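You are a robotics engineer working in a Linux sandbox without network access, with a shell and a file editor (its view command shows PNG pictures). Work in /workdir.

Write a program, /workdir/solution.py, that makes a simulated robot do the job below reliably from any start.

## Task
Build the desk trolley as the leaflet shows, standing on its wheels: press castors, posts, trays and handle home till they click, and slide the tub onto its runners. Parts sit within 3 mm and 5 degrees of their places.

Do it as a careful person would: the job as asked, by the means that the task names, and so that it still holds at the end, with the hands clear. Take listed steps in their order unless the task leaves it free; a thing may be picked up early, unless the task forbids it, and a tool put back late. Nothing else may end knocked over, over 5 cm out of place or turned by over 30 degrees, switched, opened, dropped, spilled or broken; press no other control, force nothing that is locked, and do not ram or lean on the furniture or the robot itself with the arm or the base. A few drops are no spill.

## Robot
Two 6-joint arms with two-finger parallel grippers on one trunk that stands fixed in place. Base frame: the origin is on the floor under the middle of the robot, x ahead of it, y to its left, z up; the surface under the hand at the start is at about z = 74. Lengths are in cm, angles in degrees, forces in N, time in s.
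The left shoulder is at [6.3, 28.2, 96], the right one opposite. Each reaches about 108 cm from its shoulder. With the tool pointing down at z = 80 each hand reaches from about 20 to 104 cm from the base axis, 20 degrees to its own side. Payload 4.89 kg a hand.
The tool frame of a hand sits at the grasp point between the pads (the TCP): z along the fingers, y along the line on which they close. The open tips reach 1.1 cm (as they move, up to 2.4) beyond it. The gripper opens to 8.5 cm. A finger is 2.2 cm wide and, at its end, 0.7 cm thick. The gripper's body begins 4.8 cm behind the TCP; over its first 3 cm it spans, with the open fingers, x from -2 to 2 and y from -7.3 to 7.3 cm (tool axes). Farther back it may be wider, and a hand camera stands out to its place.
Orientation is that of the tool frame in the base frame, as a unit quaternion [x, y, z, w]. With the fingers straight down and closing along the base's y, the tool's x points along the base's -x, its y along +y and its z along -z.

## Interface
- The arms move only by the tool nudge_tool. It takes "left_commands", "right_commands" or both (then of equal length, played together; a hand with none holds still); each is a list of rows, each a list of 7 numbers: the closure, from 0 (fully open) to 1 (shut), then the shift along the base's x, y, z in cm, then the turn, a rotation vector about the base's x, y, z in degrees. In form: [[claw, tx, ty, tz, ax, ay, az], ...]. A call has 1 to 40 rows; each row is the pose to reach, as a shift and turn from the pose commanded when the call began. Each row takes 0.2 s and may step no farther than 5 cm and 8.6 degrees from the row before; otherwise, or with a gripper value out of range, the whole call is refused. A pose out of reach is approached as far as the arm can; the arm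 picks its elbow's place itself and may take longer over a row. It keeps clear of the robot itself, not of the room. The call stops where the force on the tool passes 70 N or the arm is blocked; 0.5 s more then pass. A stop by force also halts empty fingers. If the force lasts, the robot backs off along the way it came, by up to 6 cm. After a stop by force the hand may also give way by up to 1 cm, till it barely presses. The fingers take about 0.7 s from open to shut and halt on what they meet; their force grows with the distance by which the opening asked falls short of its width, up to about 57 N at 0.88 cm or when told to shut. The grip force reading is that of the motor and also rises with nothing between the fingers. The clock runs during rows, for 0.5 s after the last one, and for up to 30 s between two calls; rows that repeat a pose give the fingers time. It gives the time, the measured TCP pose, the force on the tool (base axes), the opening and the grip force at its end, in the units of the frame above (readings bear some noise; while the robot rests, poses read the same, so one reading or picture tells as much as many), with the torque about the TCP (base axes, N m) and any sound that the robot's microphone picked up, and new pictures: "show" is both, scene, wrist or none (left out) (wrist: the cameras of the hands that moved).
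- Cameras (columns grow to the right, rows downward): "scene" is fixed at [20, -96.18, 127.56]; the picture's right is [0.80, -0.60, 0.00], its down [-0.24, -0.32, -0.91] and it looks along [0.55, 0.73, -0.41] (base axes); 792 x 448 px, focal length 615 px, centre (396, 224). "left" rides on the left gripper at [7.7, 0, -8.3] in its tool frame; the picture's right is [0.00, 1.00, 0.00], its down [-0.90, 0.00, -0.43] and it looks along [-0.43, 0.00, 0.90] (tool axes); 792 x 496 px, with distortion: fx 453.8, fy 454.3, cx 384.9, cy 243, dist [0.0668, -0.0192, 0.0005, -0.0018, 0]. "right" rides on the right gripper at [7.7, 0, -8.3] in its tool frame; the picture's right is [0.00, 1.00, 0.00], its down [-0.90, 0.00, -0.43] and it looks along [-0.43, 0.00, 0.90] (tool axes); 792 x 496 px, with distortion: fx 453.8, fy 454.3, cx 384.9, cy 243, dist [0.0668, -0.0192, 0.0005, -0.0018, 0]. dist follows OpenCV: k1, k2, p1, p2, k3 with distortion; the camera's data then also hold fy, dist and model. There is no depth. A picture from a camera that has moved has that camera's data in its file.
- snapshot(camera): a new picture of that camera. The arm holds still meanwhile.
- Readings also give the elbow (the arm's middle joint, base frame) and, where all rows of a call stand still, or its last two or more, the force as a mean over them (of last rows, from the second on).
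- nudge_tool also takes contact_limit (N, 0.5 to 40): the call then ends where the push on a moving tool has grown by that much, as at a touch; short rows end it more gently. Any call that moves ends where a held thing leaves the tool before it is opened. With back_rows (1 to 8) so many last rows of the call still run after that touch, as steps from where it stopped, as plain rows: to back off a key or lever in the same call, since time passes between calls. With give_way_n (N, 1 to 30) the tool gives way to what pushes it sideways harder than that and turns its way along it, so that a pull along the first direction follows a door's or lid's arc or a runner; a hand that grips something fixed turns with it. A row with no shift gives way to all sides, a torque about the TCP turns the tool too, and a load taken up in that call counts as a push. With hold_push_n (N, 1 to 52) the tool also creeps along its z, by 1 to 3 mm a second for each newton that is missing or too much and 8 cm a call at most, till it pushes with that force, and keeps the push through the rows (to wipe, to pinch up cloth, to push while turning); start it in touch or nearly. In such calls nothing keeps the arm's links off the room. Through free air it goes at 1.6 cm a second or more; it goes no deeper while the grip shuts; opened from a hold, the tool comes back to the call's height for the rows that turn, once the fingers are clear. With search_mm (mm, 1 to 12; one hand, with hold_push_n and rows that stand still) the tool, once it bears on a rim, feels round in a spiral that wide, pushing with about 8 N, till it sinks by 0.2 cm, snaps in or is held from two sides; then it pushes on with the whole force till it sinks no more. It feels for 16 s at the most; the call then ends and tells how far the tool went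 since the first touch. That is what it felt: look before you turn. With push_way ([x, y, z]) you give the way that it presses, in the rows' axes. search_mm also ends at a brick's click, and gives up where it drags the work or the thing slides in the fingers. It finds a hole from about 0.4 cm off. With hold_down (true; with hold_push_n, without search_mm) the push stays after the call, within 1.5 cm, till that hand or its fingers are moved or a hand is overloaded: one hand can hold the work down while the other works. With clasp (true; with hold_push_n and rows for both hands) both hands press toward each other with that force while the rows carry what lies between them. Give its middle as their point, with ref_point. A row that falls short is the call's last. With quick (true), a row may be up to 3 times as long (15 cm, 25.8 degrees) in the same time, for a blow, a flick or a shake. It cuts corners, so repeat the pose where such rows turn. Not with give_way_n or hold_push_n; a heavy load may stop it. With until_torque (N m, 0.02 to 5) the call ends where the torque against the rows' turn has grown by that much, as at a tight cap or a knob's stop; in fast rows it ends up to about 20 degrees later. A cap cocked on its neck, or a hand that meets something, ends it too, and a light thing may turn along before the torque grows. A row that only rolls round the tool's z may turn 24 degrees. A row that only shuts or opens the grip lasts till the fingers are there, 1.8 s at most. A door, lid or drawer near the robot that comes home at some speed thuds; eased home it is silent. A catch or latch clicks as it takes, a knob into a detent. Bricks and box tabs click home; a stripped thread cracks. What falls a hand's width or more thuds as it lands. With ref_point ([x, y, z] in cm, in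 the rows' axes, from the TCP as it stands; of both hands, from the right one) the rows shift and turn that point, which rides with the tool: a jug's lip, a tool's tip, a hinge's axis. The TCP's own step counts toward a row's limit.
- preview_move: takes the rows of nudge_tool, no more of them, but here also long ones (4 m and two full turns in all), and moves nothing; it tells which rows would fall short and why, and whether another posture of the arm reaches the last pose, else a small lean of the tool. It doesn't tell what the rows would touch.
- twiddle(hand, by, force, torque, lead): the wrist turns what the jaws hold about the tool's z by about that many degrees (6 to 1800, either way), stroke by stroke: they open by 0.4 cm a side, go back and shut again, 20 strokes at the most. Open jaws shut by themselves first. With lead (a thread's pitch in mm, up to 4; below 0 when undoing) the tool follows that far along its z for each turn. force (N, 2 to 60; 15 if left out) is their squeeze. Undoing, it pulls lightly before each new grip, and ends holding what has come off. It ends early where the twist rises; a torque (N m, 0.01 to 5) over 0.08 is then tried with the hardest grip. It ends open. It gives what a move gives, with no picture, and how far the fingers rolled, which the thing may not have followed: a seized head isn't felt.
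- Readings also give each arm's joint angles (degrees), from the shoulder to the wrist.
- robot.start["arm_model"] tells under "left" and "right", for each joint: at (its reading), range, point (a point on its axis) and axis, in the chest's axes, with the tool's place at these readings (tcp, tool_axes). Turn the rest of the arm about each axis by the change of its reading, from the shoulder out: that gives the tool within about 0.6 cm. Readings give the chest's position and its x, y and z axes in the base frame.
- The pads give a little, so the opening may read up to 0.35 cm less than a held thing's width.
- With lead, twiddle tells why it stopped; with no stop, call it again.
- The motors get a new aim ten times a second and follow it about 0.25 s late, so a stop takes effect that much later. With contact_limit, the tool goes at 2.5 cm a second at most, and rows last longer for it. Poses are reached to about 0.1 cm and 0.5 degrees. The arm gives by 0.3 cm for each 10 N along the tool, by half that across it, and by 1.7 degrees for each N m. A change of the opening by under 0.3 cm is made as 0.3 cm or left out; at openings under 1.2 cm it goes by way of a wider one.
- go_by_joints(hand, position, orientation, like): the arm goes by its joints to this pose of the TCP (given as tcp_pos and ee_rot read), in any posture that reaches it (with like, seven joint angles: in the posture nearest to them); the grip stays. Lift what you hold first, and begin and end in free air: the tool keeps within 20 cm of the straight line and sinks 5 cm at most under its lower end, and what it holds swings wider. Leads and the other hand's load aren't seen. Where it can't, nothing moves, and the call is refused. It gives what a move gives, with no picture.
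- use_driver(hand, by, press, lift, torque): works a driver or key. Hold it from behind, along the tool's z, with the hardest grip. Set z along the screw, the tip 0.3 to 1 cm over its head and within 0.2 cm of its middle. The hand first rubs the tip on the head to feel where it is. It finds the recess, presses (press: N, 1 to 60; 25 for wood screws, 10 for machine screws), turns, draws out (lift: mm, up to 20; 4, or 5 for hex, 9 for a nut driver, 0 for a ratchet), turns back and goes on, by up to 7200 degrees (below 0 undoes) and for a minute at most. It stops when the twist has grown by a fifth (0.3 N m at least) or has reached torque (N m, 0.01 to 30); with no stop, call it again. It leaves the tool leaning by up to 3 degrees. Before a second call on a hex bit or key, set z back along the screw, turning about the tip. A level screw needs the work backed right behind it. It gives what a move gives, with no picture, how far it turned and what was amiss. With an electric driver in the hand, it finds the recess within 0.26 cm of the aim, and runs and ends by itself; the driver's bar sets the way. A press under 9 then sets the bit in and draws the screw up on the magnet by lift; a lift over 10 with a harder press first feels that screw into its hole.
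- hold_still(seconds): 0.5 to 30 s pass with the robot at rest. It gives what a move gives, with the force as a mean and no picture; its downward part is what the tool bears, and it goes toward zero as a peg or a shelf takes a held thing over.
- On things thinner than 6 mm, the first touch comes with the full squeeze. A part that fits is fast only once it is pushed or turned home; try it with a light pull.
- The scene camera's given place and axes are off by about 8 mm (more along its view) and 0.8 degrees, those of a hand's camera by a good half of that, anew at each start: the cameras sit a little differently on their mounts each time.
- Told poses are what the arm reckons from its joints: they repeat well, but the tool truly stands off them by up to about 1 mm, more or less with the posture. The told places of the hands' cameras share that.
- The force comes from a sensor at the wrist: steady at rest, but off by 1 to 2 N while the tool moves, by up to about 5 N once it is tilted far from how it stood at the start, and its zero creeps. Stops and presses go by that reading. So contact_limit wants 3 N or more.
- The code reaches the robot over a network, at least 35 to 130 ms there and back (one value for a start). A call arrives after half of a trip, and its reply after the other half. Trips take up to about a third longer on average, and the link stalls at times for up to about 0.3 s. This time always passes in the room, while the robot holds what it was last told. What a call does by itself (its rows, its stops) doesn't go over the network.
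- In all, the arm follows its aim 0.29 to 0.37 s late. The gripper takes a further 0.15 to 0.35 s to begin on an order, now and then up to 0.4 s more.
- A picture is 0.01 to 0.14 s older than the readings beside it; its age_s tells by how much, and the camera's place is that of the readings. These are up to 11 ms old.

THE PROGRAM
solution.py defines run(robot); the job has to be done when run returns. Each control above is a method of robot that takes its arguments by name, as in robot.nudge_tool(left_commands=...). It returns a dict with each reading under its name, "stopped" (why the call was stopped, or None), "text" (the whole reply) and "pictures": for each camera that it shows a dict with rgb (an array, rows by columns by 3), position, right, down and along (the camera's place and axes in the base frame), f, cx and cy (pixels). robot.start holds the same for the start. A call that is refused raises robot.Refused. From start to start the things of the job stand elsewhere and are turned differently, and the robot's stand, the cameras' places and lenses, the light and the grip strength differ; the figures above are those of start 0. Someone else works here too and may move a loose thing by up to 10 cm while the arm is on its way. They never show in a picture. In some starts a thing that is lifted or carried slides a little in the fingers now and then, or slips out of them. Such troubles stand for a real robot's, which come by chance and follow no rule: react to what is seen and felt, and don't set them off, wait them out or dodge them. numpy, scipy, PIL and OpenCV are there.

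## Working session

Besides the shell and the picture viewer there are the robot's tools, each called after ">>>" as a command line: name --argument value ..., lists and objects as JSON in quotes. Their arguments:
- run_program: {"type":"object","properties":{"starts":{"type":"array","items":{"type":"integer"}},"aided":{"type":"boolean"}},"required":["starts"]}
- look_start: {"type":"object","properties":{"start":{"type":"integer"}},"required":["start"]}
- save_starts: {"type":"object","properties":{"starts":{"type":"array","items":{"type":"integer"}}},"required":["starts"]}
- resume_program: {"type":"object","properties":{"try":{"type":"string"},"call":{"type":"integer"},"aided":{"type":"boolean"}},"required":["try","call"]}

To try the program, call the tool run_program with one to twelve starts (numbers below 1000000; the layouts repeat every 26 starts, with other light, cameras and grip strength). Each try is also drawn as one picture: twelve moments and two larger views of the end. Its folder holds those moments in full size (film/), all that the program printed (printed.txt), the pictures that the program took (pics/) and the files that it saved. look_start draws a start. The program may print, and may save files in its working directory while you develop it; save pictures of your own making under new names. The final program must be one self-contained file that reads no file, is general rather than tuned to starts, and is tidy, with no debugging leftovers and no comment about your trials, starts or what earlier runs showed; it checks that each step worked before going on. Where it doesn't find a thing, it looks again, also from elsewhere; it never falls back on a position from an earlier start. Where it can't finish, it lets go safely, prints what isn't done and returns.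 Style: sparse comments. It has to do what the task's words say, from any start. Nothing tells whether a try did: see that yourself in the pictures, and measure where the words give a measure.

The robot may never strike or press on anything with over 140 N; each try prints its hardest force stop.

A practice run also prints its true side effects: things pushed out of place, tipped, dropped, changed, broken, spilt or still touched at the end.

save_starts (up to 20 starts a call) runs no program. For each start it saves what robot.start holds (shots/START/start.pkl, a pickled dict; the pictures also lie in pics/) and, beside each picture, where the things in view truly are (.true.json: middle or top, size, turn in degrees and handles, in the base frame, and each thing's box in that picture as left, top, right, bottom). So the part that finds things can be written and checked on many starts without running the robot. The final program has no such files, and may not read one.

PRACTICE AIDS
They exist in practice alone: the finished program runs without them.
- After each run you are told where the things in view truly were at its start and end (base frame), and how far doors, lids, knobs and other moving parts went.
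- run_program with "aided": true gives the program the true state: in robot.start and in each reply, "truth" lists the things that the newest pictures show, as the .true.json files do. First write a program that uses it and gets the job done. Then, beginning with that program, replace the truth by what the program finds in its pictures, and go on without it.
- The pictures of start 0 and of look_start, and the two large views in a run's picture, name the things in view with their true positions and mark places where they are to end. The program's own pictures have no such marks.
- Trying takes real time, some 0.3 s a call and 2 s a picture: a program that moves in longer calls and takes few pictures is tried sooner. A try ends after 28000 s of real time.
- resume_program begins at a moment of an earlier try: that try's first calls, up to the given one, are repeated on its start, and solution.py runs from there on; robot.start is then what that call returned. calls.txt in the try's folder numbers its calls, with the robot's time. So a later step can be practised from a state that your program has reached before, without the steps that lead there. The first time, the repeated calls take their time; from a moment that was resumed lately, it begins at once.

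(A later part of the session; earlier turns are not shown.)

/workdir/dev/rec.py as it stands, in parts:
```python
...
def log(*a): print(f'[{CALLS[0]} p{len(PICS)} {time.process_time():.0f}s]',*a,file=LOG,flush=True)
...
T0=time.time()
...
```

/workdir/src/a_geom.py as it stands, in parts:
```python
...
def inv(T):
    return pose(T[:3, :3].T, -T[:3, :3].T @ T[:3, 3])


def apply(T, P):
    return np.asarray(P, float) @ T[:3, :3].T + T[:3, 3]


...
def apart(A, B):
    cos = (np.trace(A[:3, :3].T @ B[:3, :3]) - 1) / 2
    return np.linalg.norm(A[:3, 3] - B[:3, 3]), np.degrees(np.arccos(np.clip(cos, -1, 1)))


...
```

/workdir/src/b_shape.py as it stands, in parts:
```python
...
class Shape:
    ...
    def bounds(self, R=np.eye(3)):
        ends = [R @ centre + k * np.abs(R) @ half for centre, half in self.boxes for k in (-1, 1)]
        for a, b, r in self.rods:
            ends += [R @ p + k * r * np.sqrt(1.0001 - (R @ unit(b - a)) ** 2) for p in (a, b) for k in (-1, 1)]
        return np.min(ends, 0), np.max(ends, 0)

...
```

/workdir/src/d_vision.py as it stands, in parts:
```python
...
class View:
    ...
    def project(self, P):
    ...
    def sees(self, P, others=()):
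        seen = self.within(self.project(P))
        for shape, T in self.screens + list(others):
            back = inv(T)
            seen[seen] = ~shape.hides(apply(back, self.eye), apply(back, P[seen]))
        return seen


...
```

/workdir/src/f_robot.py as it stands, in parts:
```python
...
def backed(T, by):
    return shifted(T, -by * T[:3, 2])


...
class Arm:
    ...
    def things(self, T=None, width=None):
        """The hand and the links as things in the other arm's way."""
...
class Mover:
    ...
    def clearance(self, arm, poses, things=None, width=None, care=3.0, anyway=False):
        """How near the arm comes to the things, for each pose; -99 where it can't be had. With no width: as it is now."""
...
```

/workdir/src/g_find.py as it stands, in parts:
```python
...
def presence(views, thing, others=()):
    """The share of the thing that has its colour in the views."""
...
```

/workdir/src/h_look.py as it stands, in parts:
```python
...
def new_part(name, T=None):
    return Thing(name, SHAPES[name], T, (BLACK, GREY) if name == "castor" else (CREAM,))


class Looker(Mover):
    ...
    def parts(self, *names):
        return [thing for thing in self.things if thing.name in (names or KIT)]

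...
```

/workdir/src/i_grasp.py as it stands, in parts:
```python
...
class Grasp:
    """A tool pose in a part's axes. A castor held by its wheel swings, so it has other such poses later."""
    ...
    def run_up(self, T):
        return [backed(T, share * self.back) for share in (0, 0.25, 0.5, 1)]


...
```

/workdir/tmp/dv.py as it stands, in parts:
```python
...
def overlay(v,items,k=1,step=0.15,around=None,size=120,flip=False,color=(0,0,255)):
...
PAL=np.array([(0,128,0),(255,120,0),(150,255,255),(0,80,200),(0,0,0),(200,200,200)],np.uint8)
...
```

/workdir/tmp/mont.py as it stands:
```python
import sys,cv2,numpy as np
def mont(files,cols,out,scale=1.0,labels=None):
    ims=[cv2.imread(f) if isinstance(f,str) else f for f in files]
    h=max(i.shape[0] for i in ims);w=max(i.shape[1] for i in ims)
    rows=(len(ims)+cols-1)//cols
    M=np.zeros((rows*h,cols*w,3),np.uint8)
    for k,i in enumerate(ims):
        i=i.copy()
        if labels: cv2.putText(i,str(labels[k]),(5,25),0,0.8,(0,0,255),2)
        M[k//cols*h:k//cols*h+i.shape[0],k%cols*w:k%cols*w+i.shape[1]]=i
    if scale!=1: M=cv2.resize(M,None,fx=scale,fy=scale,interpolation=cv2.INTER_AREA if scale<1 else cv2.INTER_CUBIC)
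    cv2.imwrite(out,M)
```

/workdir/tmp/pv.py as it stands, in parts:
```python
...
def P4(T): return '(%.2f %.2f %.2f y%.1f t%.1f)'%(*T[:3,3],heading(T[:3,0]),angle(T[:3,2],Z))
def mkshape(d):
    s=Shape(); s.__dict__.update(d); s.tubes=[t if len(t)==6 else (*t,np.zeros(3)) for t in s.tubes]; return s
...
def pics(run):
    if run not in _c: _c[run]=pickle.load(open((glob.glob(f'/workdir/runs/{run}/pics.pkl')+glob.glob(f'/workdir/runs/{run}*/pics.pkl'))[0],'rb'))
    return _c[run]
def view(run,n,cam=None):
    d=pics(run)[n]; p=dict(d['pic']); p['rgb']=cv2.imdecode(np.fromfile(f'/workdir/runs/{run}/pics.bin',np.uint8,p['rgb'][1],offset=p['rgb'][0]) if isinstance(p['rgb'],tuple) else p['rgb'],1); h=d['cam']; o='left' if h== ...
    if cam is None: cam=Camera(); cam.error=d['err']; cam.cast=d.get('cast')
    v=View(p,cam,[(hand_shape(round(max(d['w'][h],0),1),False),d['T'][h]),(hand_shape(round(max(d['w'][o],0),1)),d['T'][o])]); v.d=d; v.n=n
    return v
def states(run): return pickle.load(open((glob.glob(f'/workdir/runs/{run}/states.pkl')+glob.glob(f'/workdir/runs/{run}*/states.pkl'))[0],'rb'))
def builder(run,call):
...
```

```bash
cd /workdir/runs; sed -n '/DROP base/,$p' 059_start260/log.txt | cut -c1-230 | grep -v "dip\|relax\|heard: snap\|close ->" | head -50
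```

```text
[351 p87 131s] DROP base(63.09 -11.32 85.16 y90.1 t179.8)
[354 p87 131s]    still held? 2.31
[354 p87 131s] set_down left (70.40 -11.44 79.08 y-90.0 t0.0)
[362 p87 132s]    heard: thud
[365 p88 133s] !! locate_trolley the trolley is not in view pics [87] scores [0.08]
[365 p88 133s] recover
[393 p100 144s]    take_stock -> base(83.35 -10.30 79.09 y-69.6 t0.0) shelf(92.59 27.10 73.96 y154.0 t0.1) top(93.95 -50.69 75.11 y162.2 t0.0) tub(68.30 -46.69 74.09 y89.6 t0.0) handle(74.64 8.44 75.87 y-94.1 t0.3) 3 8
[393 p100 144s]      TRUE [('base', [83.4, -10.4, 80.4], 110.0, 0), ('tub', [68.2, -46.8, 75.8], -91.0, 0), ('castor', [91.9, -17.0, 78.2], -30.0, 180), ('castor', [85.5, 0.2, 78.2], 57.0, 180), ('castor', [81.2, -21.0, 78.2], -12
[393 p100 144s] turn_over
[393 p100 144s] == step 6 wall 1094
[393 p100 144s] mount_post [9.2 5.7 0. ] 0
[393 p100 145s]    inspect -> post(63.89 23.34 75.75 y-5.5 t0.1) pics [97, 98, 99] scores [0.95]
[400 p101 145s]    approach -> right post(63.85 23.32 75.77 y-5.5 t0.1) G(w2.0 o3.6 c0.17) tool (63.83 23.32 83.03 y-110.7 t160.1) pics [100] scores [0.81]
[413 p103 146s]    measure -> post(91.85 -16.93 85.00 y-69.1 t0.4) base(83.34 -10.30 79.09 y-69.6 t0.1) hold [2.44 0.02 6.78]  pics [101, 102] scores [0.71, 0.84]
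[417 p103 146s]    insert -> [ 0.03 -0.02  0.27] [-0.6  0.4  0.2] tool (91.93 -16.96 89.15 y-174.4 t160.6)
[426 p103 146s] == step 7 wall 1149
[426 p103 146s] mount_post [ 9.2 -5.7  0. ] 0
[426 p103 146s]    inspect -> post(64.07 28.35 75.80 y1.3 t0.0) pics [101, 102] scores [0.71, 0.84]
[433 p104 147s]    approach -> right post(64.18 28.35 75.66 y-0.4 t0.3) G(w2.0 o3.6 c0.17) tool (64.21 28.41 83.07 y-165.8 t160.1) pics [103] scores [0.82]
[443 p106 148s]    measure -> post(81.25 -20.76 85.19 y-84.9 t1.0) base(83.67 -10.17 79.08 y-70.5 t0.1) hold [2.61 0.08 6.75]  pics [104, 105] scores [0.7, 0.77]
[448 p106 148s]    insert -> [-0.03 -0.04  0.33] [-0.4 -0.4  0.5] tool (81.40 -20.99 89.25 y109.0 t160.6)
[455 p106 148s] == step 8 wall 1199
[455 p106 148s] mount_post [-9.2  5.7  0. ] 0
[455 p106 148s]    inspect -> post(69.65 33.17 75.77 y0.1 t0.1) pics [104, 105] scores [0.7, 0.77]
[462 p107 148s]    approach -> left post(69.69 33.14 75.75 y0.1 t0.1) G(w2.0 o3.6 c0.17) tool (69.65 33.06 83.12 y45.0 t160.1) pics [106] scores [0.81]
[474 p109 150s]    measure -> post(85.89 0.44 84.94 y-173.9 t0.1) base(83.87 -10.17 79.08 y-71.0 t0.1) hold [2.6  0.04 6.89]  pics [107, 108] scores [0.75, 0.82]
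[480 p109 150s]    insert -> [0.02 0.01 0.81] [-0.6  1.3  8.1] tool (86.34 0.43 89.83 y-133.0 t159.7)
[491 p109 150s] poke post(86.25 0.39 81.66 y-176.0 t0.1) [0.   0.   8.55]
[497 p110 150s] !! approach the post is not where it was pics [109] scores [0.11]
[497 p110 150s] recover
[530 p125 164s] !! inspect the post is not where it was pics [122, 124, 123] scores [0.09]
[530 p125 164s]    take_stock -> base(76.88 -11.16 79.08 y-95.3 t0.0) shelf(92.58 27.10 73.99 y154.0 t0.1) top(93.95 -50.69 75.11 y162.2 t0.0) tub(68.28 -46.69 74.07 y89.6 t0.0) handle(74.63 8.42 75.87 y-94.1 t0.3) 3 5
[530 p125 164s]      TRUE [('base', [76.9, -11.3, 80.4], 85.0, 0), ('tub', [68.2, -46.8, 75.8], -91.0, 0), ('castor', [81.7, -20.9, 78.2], -56.0, 180), ('castor', [83.4, -2.6, 78.2], 31.0, 180), ('castor', [70.3, -19.9, 78.2], -14
[530 p125 164s] mount_post [-9.2  5.7  0. ] 0
[530 p125 164s]    inspect -> post(69.29 23.14 75.78 y-1.8 t0.1) pics [122, 124, 123] scores [0.09]
[537 p126 164s]    approach -> left post(69.35 23.18 75.79 y-0.8 t0.3) G(w2.0 o3.6 c0.17) tool (69.35 23.21 83.11 y44.1 t159.9) pics [125] scores [0.8]
[545 p126 164s]    SHORT left (69.37 23.21 87.14 y44.2 t159.7) -> (83.43 -2.53 92.30 y-140.4 t160.1) at (83.53 -2.62 93.21 y-139.9 t159.8) other (93.59 -75.73 85.38 y-136.8 t142.1)
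[551 p128 166s] !! measure the post or the trolley is not where it was pics [126, 127] scores [0.69, 0.34]
[551 p128 166s] recover
[559 p131 167s] put_aside left
[559 p131 168s] set_down left (87.19 3.18 75.16 y29.2 t0.3)
[562 p131 168s]    SHORT left (83.53 -2.62 93.21 y-139.9 t159.8) -> (87.18 3.21 85.98 y74.1 t159.9) at (87.11 3.29 85.08 y73.8 t160.2) other (55.65 -8.70 102.68 y173.6 t150.9)
[593 p143 180s]    take_stock -> base(73.18 3.50 79.08 y-172.0 t0.0) shelf(92.58 27.11 73.99 y154.0 t0.1) top(93.96 -50.69 75.09 y162.2 t0.0) tub(68.28 -46.69 74.07 y89.6 t0.0) handle(74.95 13.61 75.78 y-82.4 t3.5) 3 5
[593 p143 180s]      TRUE [('base', [78.6, -12.2, 80.4], 77.0, 0), ('tub', [68.2, -46.8, 75.8], -91.0, 0), ('castor', [82.2, -22.5, 78.2], -63.0, 180), ('castor', [86.2, -4.5, 78.2], 24.0, 180), ('castor', [71.0, -20.0, 78.3], -15
[593 p143 180s] mount_post [-9.2  5.7  0. ] 0
[599 p146 181s]    inspect -> post(87.16 3.22 75.18 y39.7 t0.3) pics [143, 145, 144] scores [0.83]
[606 p147 181s] !! approach the fingers didn't get to the post pics [146] scores [0.43]
[606 p147 181s] recover
[610 p147 182s]    SHORT right (86.32 1.29 88.18 y-110.6 t159.9) -> (71.50 -6.40 106.80 y-165.6 t163.6) at (71.41 -6.41 106.28 y-165.5 t163.6) other (45.94 46.01 103.97 y170.0 t170.2)
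[640 p162 193s] !! inspect the post is not where it was pics [160, 159, 161] scores [0.09]
```

View /workdir/runs/059_start260/film.png

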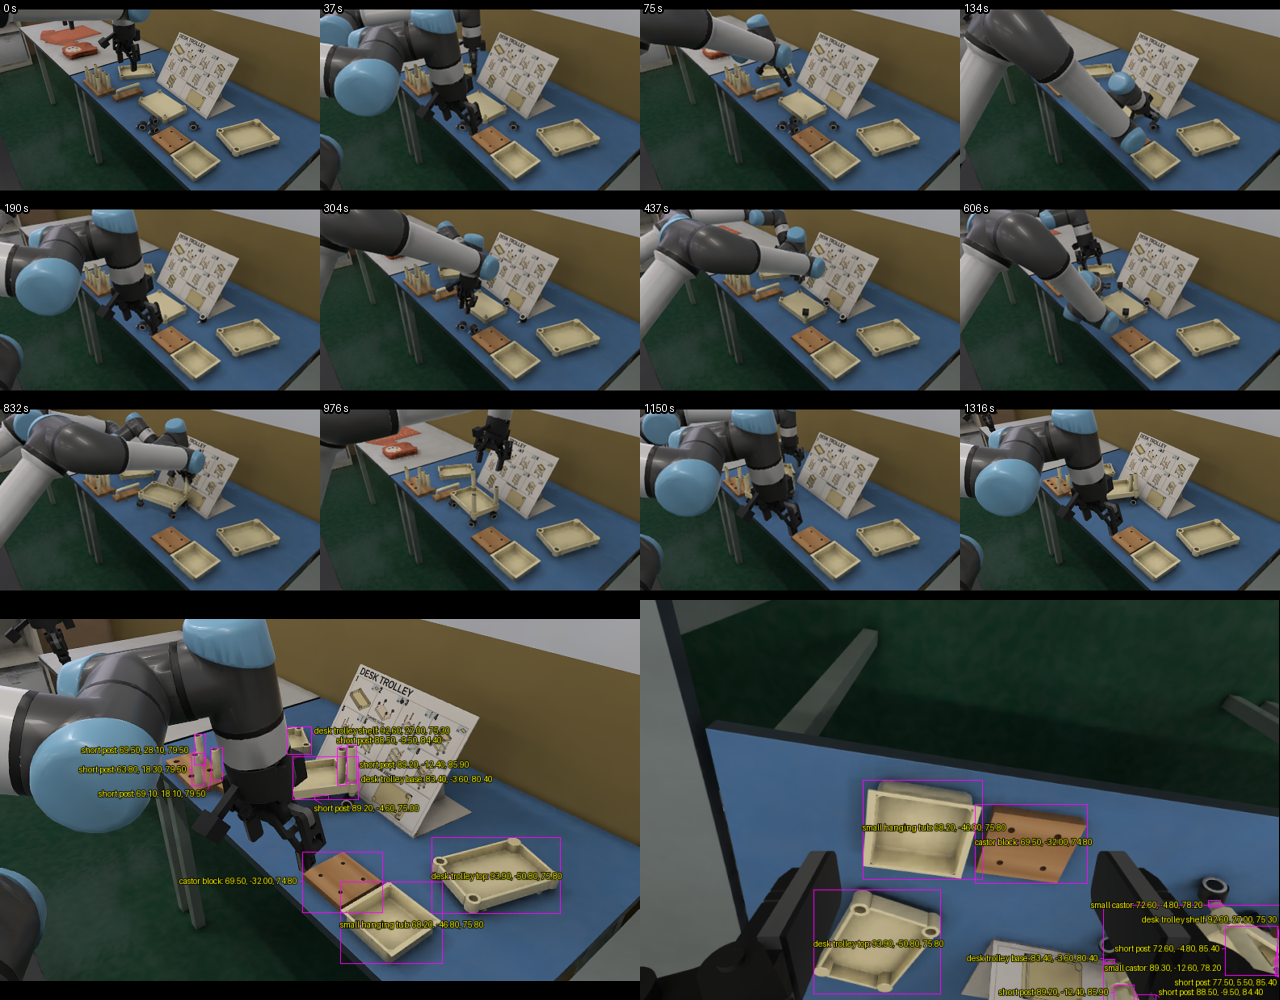

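```bash
cd /workdir/runs; f() { cut -c1-${1:-200} | grep -v "dip\|relax\|heard: snap\|close ->\|recover$\|TRUE"; }; echo 275; sed -n '/== step 3/,$p' 059_start275/log.txt | f | head -12;  grep TRUE 059_start275/log.txt | tail -1 | cut -c1-600; echo 268; grep -B1 -A2 "!!" 059_start268/log.txt | sed -n '/^.[6-9][0-9][0-9] /p' | f 170 | grep -v "take_stock\|^--" | tail -32; echo 264;  grep -B9 "click home" 059_start264/log.txt | cut -c1-180; echo 278; grep -B14 "t go into" 059_start278/log.txt | cut -c1-180
```

```text
275
[251 p74 153s] == step 3 wall 883
[251 p74 153s] mount_castor [9.2 5.7 0. ]
[258 p77 158s]    inspect -> castor(93.91 -26.28 74.75 y-27.2 t66.3) pics [76, 74, 75] scores [0.55]
[264 p78 159s]    approach -> right castor(93.68 -26.08 74.75 y-28.3 t66.9) G(w3.1 o4.6 c1.20) tool (94.67 -25.14 77.32 y68.3 t148.9) pics [77] scores [0.78]
[267 p78 159s] put_aside right
[267 p78 159s] set_down right (89.19 -31.13 74.79 y-28.3 t66.9)
[280 p81 168s]    inspect -> castor(89.47 -31.24 74.77 y-26.0 t61.8) pics [80, 78, 79] scores [0.5]
[283 p82 168s] !! approach there is no room for the fingers at the castor pics [81] scores [0.76]
[312 p94 187s]    take_stock -> base(81.61 -11.29 76.60 y89.9 t179.9) shelf(96.59 29.10 74.00 y52.9 t0.0) top(91.86 -49.97 75.11 y-15.8 t0.0) tub(70.24 -52.69 74.07 y97.3 t0.1) handle(66.37 5.84 76.48
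[312 p94 187s] mount_castor [9.2 5.7 0. ]
[319 p97 198s]    inspect -> castor(89.37 -31.35 74.86 y-28.0 t63.9) pics [94, 96, 95] scores [0.47]
[323 p98 198s] !! approach there is no room for the fingers at the castor pics [97] scores [0.73]
[466 p158 307s]      TRUE []
268
[644 p139 167s]    heard: thud
[645 p139 167s] !! fetch the post slipped out of the fingers pics [138] scores [0.84]
[674 p151 177s]    inspect -> post(75.11 7.31 75.83 y1.3 t0.0) pics [145, 139, 140, 146] scores [0.32]
[678 p152 177s] !! approach the post is not where it was pics [151] scores [0.8]
[704 p164 186s]    inspect -> post(75.09 7.33 75.83 y1.3 t0.0) pics [152, 163, 153, 157] scores [0.78]
[708 p165 186s] !! approach the post is not where it was pics [164] scores [0.81]
[762 p180 197s]    inspect -> post(75.28 12.28 75.79 y-2.0 t0.0) pics [178, 179] scores [0.75, 0.81]
[765 p181 198s] !! approach the post is not where it was pics [180] scores [0.81]
[867 p203 224s]    travel right (68.45 -10.42 80.97 y85.1 t147.9) -> (75.71 -13.29 103.75 y-78.5 t122.5) [1.56 1.91] other (45.97 45.94 104.00 y170.0 t170.0)
[867 p203 224s] !! insert there is no free way for the arm pics [202] scores [0.77]
[873 p206 226s] put_aside right
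[959 p225 240s]    heard: thud
[960 p225 240s] !! fetch the top slipped out of the fingers pics [224] scores [0.83]
264
[427 p102 151s]    relax (70.40 8.65 81.00 y-44.7 t154.9) [ 0.3 -0.2  0.3] False
[434 p104 152s]    measure -> castor(70.77 8.33 81.21 y133.0 t0.6) base(76.58 -1.65 76.58 y87.4 t179.9) hold [ 1.99 -0.01  3.08] swing -19.9 pics [102, 103] scores [0.55, 0.76]
[441 p106 153s]    measure -> castor(71.23 7.85 79.94 y131.9 t0.0) base(76.58 -1.66 76.53 y87.5 t179.9) hold [2.02 0.04 3.1 ] swing -17.9 pics [104, 105] scores [0.56, 0.78]
[448 p106 153s]    STOP row 3 (right hand): touch; the  [70.92, 8.16, 82.33] [-1.2, -1.0, 1.6]
[454 p108 154s]    measure -> castor(71.22 7.78 81.14 y132.3 t0.6) base(76.56 -1.65 76.55 y87.4 t179.9) hold [1.97 0.08 3.05] swing -19.2 pics [106, 107] scores [0.58, 0.8]
[461 p108 154s]    STOP row 3 (right hand): touch; the  [71.75, 7.31, 82.88] [-1.4, -0.3, 1.3]
[467 p110 155s]    measure -> castor(71.31 7.87 81.11 y132.9 t0.2) base(76.58 -1.63 76.54 y87.4 t179.9) hold [2.   0.06 3.09] swing -22.4 pics [108, 109] scores [0.56, 0.79]
[476 p110 155s]    insert -> [ 0.06 -0.01  0.15] [0.2 0.2 0.5] tool (71.00 8.18 81.65 y-46.4 t155.2)
[478 p110 155s]    relax (70.99 8.20 80.98 y-46.4 t155.2) [-0.3  0.   0.7] False
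[480 p110 155s] !! mount_castor the castor didn't click home pics [108, 109] scores [0.56, 0.79]
278
[279 p78 134s]    take_stock -> base(81.79 -11.33 76.65 y89.2 t179.9) shelf(92.47 24.77 73.97 y31.2 t0.0) top(92.07 -49.58 75.06 y79.0 t0.1) tub(73.21 -49.87 74.02 y92.4 t0.0) hand
[279 p78 134s]      TRUE []
[279 p78 134s] mount_castor [ 9.2 -5.7  0. ]
[287 p81 142s]    inspect -> castor(69.88 -19.79 74.79 y-8.8 t47.1) pics [78, 79, 80] scores [0.53]
[294 p82 143s]    approach -> right castor(69.90 -19.92 74.71 y-7.0 t46.9) G(w2.7 o4.2 c-0.00) tool (72.16 -20.21 76.91 y172.0 t178.9) pics [81] scores [0.68]
[296 p82 143s]    close -> 2.67
[304 p84 144s]    measure -> castor(76.07 -2.21 81.08 y132.7 t0.1) base(81.71 -11.57 76.57 y89.2 t179.9) hold [1.81 0.2  3.16] swing -22.6 pics [82, 83] scores [0.47, 0.68]
[313 p84 144s]    STOP row 3 (right hand): touch; the  [75.97, -1.9, 82.21] [0.3, 0.9, 1.1]
[319 p86 145s]    measure -> castor(76.29 -2.29 81.28 y135.4 t0.9) base(81.76 -11.58 76.60 y89.2 t179.9) hold [1.84 0.12 3.07] swing -16.0 pics [84, 85] scores [0.54, 0.67]
[326 p86 145s]    STOP row 3 (right hand): touch; the  [76.74, -2.62, 82.75] [-0.2, 0.8, 1.0]
[332 p88 146s]    measure -> castor(76.14 -2.24 81.26 y134.0 t0.3) base(81.73 -11.56 76.59 y89.2 t179.9) hold [1.78 0.15 3.07] swing -7.0 pics [86, 87] scores [0.56, 0.68]
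[341 p88 146s]    STOP row 3 (right hand): touch; the  [76.09, -1.98, 82.16] [-0.1, 0.6, 0.9]
[347 p90 147s]    measure -> castor(76.19 -2.30 81.36 y135.2 t0.1) base(81.75 -11.59 76.57 y89.2 t179.9) hold [1.8  0.14 2.93] swing -4.8 pics [88, 89] scores [0.53, 0.69]
[354 p90 147s]    STOP row 3 (right hand): touch; the  [76.04, -1.9, 82.14] [0.1, 0.7, 1.3]
[355 p90 147s] !! insert the castor doesn't go into its place pics [88, 89] scores [0.53, 0.69]
```

```bash
cd /workdir/tmp; cat > mv.py <<'E'
from pv import *
# mv.py cols scale run:n[:zoom] ...
ims=[]
for a in sys.argv[3:]:
    run,n,*z=a.split(':'); v=view(run,int(n)); fits=[(mkshape(s),T) for s,T,_ in v.d['fits'][-2:]]
    if z:
        z=int(z[0]); c=apply(fits[0][1],np.mean(fits[0][0].bounds(),0)); ims.append(overlay(v,fits,400/z/2 if 0 else 3,0.15,c,z,flip=True))
    else: ims.append(overlay(v,fits,1,0.15,None,0,flip=True))
mont(ims,int(sys.argv[1]),'/workdir/tmp/a.png',float(sys.argv[2]),labels=[a.split('start')[1] for a in sys.argv[3:]])
E
sed -n 8,30p dv.py; python3 mv.py 4 0.8 059_start264:108:200 059_start264:109:200 059_start278:88:200 059_start278:89:200 059_start278:81:200 059_start275:97:200 059_start268:151:200 059_start268:180:200
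```

```text
import numpy as np, cv2
np.set_printoptions(precision=3,suppress=True,linewidth=160)
def overlay(v,items,k=1,step=0.15,around=None,size=120,flip=False,color=(0,0,255)):
    im=cv2.resize(np.clip(v.rgb.astype(np.float32)[...,::-1]*1.15,0,255).astype(np.uint8),None,fx=k,fy=k,interpolation=cv2.INTER_CUBIC)
    for sh,T in items:
        Ti=np.linalg.inv(T)
        P,_,_=sh.edges(Ti[:3,:3]@v.eye+Ti[:3,3],step)
        for u in v.project(P@T[:3,:3].T+T[:3,3]):
            x,y=int(round((u[0]+.5)*k-.5)),int(round((u[1]+.5)*k-.5))
            if 0<=x<im.shape[1] and 0<=y<im.shape[0]: im[y:y+1+(k>2),x:x+1+(k>2)]=color
    if around is not None:
        c=v.project(np.array([around],float))[0]*k
        im=cv2.getRectSubPix(im,(int(size*k),int(size*k)),(round(c[0])-.5,round(c[1])-.5))
    return im[::-1,::-1].copy() if flip else im
PAL=np.array([(0,128,0),(255,120,0),(150,255,255),(0,80,200),(0,0,0),(200,200,200)],np.uint8)
def fit_dims(G,make,p0,views,Ts,its=6,reach=2,fixed=(),others=()):
    """fit shape parameters by finite differences of edge positions"""
    p=dict(p0); keys=[k for k in p if k not in fixed]
    for it in range(its):
        JJ=[];rr=[];ww=[]
        sh=make(**p)
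        alt=[make(**{**p,k:p[k]+0.01}) for k in keys]
        from scipy.spatial import cKDTree
```

View /workdir/tmp/a.png

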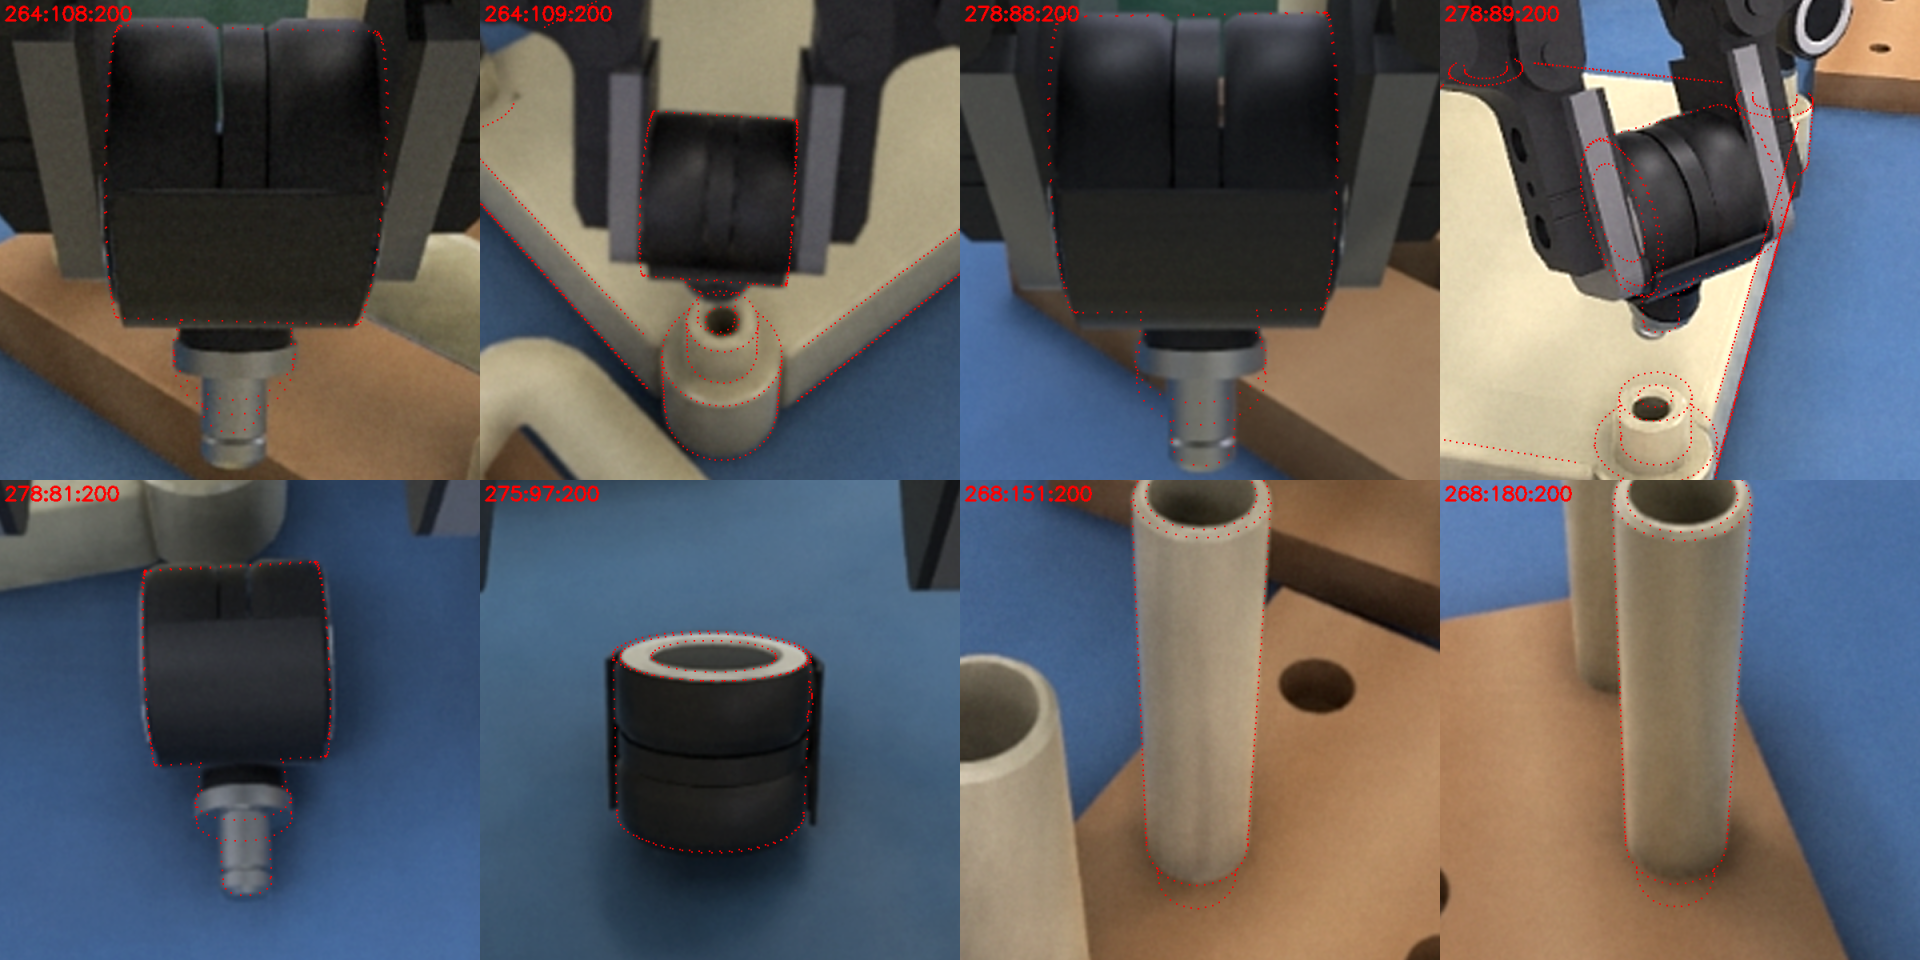

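```bash
cd /workdir/tmp; python3 - <<'E'
from pv import *
ims=[]
for n in (151,164,180):
    v=view('059_start268',n); s,T,sc=v.d['fits'][-1]; th=new_part('post',T)
    P=apply(T,th.core); u,w=np.rint(v.project(P[v.sees(P)])).astype(int).T
    rgb=cv2.GaussianBlur(v.rgb.astype(np.float32),(0,0),1)[w,u]; r,g,b=np.log(rgb+4).T; c=v.camera.cast
    print(n,presence([v],th),v.label[w,u],'cast',np.round(c,2),'warm',(r-b-c[0]).round(2),'green',(g-(r+b)/2-c[1]).round(3))
    ims+= [v.rgb[::-1,::-1,::-1].copy(),PAL[v.label][::-1,::-1].copy()]
mont(ims[:2]+ims[4:],2,'/workdir/tmp/a.png',0.7)
S=states('059_start275'); print(list(S))
b=builder('059_start275',251)
P=pics('059_start275')
for n in (97,):
    d=P[n]; T=d['fits'][-1][1]; T0=[t for k,t in d['things'] if k=='castor']
    print(P4(T),[P4(t) for t in T0])
    for th in b.parts('castor'): b.things.remove(th)
    c=new_part('castor',min(T0,key=lambda t:apart(t,T)[0])); b.things.append(c)
    tool=d['T'][d['cam']]; g=inv(c.T)@backed(tool,-6); arm=b.left if d['cam']=='left' else b.right
    print('width',d['w'],P4(tool))
    for TT in (c.T,T):
        print([(t.name,b.clearance(arm,Grasp(g,0,0).run_up(TT@g),[t],round(d['w'][d['cam']],1),1).min().round(2)) for t in b.things[:-1]+[new_part('castor',TT)] if t.name in('table','castor','top','leaflet','base')])
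E
```

```text
151 0.43478260869565216 [0 0 0 0 2 2 2 2 2 0 0] cast [-0.04 -0.04] warm [0.4  0.38 0.36 0.35 0.34 0.33 0.31 0.3  0.23 0.41 0.41] green [0.064 0.068 0.063 0.066 0.066 0.073 0.068 0.068 0.075 0.059 0.059]
164 0.5217391304347826 [0 2 0 0 2 2 2 2 2 0 0] cast [-0.05 -0.04] warm [0.4  0.39 0.36 0.35 0.33 0.34 0.32 0.31 0.23 0.4  0.4 ] green [0.063 0.075 0.068 0.065 0.07  0.064 0.066 0.07  0.075 0.068 0.068]
180 0.6086956521739131 [3 3 3 2 2 2 2 2 2 3 2] cast [-0.05 -0.04] warm [0.5  0.49 0.48 0.46 0.45 0.43 0.42 0.41 0.28 0.52 0.52] green [0.088 0.09  0.091 0.094 0.096 0.096 0.099 0.096 0.092 0.098 0.1  ]
[55, 159, 251]
(88.95 -31.28 74.79 y-31.1 t65.6) ['(93.00 -16.15 75.03 y-112.4 t51.8)', '(89.37 -31.35 74.86 y-28.0 t63.9)']
width {'left': 8.53, 'right': 4.65} (91.88 -27.60 82.74 y60.6 t160.8)
[('table', np.float64(0.71)), ('leaflet', np.float64(1.0)), ('base', np.float64(1.0)), ('top', np.float64(1.0)), ('castor', np.float64(0.82))]
[('table', np.float64(-99.0)), ('leaflet', np.float64(-99.0)), ('base', np.float64(-99.0)), ('top', np.float64(-99.0)), ('castor', np.float64(-99.0))]
```

```bash
cd /workdir/runs; f() { cut -c1-${1:-200} | grep -v "heard: snap\|close ->\|recover$\|inspect"; }; sed -n '/DROP base/,$p' 059_start272/log.txt | f 190 | head -30; grep "DROP post" -A4 059_start278/log.txt 059_start268/log.txt -h | grep "DROP\|TRUE" | python3 -c "
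import sys,re
for l in sys.stdin:
    print('    ',re.findall(r\"\('post'.*?\)\",l)) if 'TRUE' in l else print(l[:80].rstrip())"
```

```text
[409 p105 154s] DROP base(62.83 -6.59 85.90 y90.0 t179.8)
[412 p105 154s]    still held? 2.21
[412 p105 154s] set_down left (70.40 -6.76 79.08 y-90.0 t0.0)
[418 p105 155s]    relax (63.79 -6.66 80.26 y89.9 t90.3) [1.9 4.3 0.4] True
[420 p105 155s]    heard: thud
[423 p106 156s]    locate_trolley -> base(74.53 -7.70 79.10 y-94.4 t0.0) pics [105] scores [0.19]
[423 p106 156s] == step 6 wall 1128
[423 p106 156s] mount_post [9.2 5.7 0. ] 0
[431 p107 157s]    approach -> right post(72.42 17.91 75.79 y1.8 t0.5) G(w2.0 o3.6 c0.17) tool (72.49 18.03 83.12 y-148.4 t160.8) pics [106] scores [0.79]
[441 p109 158s]    measure -> post(79.46 -17.28 85.01 y129.8 t0.4) base(74.54 -7.76 79.09 y-94.5 t0.1) hold [ 2.51 -0.03  6.88]  pics [107, 108] scores [0.61, 0.83]
[445 p109 158s]    dip [-0.01 -0.01  0.33] [0.3 0.3 0.6]
[445 p109 158s]    insert -> [-0.01 -0.01  0.33] [0.3 0.3 0.6] tool (79.47 -17.42 89.34 y-19.6 t160.3)
[450 p109 158s]    relax (79.65 -17.40 88.98 y-19.6 t160.5) [ 0.   0.1 28.8] True
[453 p109 158s] == step 7 wall 1175
[453 p109 158s] mount_post [-9.2  5.7  0. ] 0
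[460 p110 159s]    approach -> left post(76.92 33.17 75.80 y-1.9 t0.1) G(w2.0 o3.6 c0.17) tool (76.88 33.13 83.16 y58.0 t160.3) pics [109] scores [0.81]
[472 p112 160s]    measure -> post(80.91 0.94 85.00 y84.9 t0.4) base(74.98 -7.69 79.15 y-95.4 t0.1) hold [2.51 0.03 6.87]  pics [110, 111] scores [0.74, 0.82]
[479 p114 161s]    measure -> post(81.51 1.08 83.82 y84.3 t0.3) base(75.01 -7.71 79.13 y-95.4 t0.1) hold [2.54 0.05 6.9 ]  pics [112, 113] scores [0.71, 0.83]
[483 p114 161s]    dip [ 0.01 -0.01  0.8 ] [-0.1  0.1  7. ]
[483 p114 161s]    insert -> [ 0.01 -0.01  0.8 ] [-0.1  0.1  7. ] tool (81.58 0.72 89.85 y145.2 t160.6)
[494 p114 161s]    relax (81.57 0.57 86.11 y146.1 t161.1) [-0.5 -1.7 10.6] False
[497 p114 161s] poke post(81.55 0.91 81.70 y84.6 t0.1) [0.   0.   8.55]
[499 p114 161s]    STOP row 2 (left hand): the held thi [79.66, -12.39, 96.06] [0.6, -0.2, -0.3]
[503 p115 162s] !! approach the post is not where it was pics [114] scores [0.05]
[537 p130 174s]    take_stock -> base(69.78 -4.69 79.09 y-106.5 t0.0) shelf(90.16 19.14 74.00 y94.2 t0.0) top(97.85 -35.92 75.08 y76.8 t0.1) tub(74.56 -45.18 74.10 y54.3 t0.1) handle(70.72 1
[537 p130 174s]      TRUE [('base', [69.7, -4.7, 80.4], 73.0, 0), ('tub', [74.6, -45.2, 75.8], -126.0, 0), ('castor', [61.6, -11.9, 78.2], -155.0, 180), ('castor', [77.8, 2.5, 78.2], 20.0, 1
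[537 p130 174s] mount_post [-9.2  5.7  0. ] 0
[546 p131 175s]    approach -> left post(71.33 32.90 75.78 y2.7 t0.3) G(w2.0 o3.6 c0.17) tool (71.30 32.87 83.11 y-117.8 t160.1) pics [130] scores [0.81]
[556 p133 176s]    measure -> post(77.64 2.59 85.08 y27.1 t0.7) base(70.37 -5.18 79.13 y-111.9 t0.1) hold [2.36 0.09 6.84]  pics [131, 132] scores [0.71, 0.7]
[563 p135 177s]    measure -> post(79.03 1.21 83.76 y23.3 t0.8) base(71.64 -6.38 79.07 y-114.7 t0.1) hold [2.37 0.12 6.88]  pics [133, 134] scores [0.79, 0.65]
[624 p156 217s] DROP post(70.11 12.57 92.14 y1.7 t0.2)
     []
[733 p185 241s] DROP post(66.25 23.47 87.43 y-1.8 t0.2)
[1035 p239 283s] DROP post(64.77 13.45 84.74 y8.0 t0.1)
[365 p78 125s] DROP post(69.89 12.67 87.97 y2.6 t0.1)
[444 p97 138s] DROP post(69.72 7.46 89.44 y2.1 t0.1)
[643 p139 167s] DROP post(69.71 2.57 91.26 y-2.8 t0.4)
```

```bash
cd /workdir; ls; wc -l src/*; cat dev/b.sh; cat dev/ed.py; ls runs | tail -20
```

```text
dev
pics
runs
shots
solution.py
src
start0
tmp
   108 src/a_geom.py
   146 src/b_shape.py
    90 src/c_kin.py
   291 src/d_vision.py
   155 src/e_parts.py
   288 src/f_robot.py
   382 src/g_find.py
   244 src/h_look.py
   307 src/i_grasp.py
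   512 src/j_job.py
  2523 total
#!/bin/bash
# dev build: all of src plus the given extra files
cd /workdir; python3 - "$@" <<'PY'
import sys,glob
parts=[open(f).read().strip('\n') for f in sorted(glob.glob('src/[a-z]_*.py'))+sys.argv[1:]]
open('solution.py','w').write('\n\n\n'.join(parts)+'\n')
PY
python3 -m py_compile solution.py && rm -rf __pycache__
def sub(f,a,b,n=1):
    f=f if '/' in f else __import__('glob').glob(f'/workdir/src/{f}_*.py')[0]
    s=open(f).read(); assert s.count(a)>=1,(f,a); open(f,'w').write(s.replace(a,b) if n==0 else s.replace(a,b,n))
def between(f,a,b,new):
    f=f if '/' in f else __import__('glob').glob(f'/workdir/src/{f}_*.py')[0]
    s=open(f).read(); i=s.index(a); j=s.index(b,i+1); open(f,'w').write(s[:i]+new+s[j:])
058_start214
058_start217
058_start219
058_start227
058_start229
058_start231
058_start232
058_start233
059_start260
059_start264
059_start267
059_start268
059_start270
059_start272
059_start273
059_start275
059_start276
059_start278
059_start280
059_start282
```

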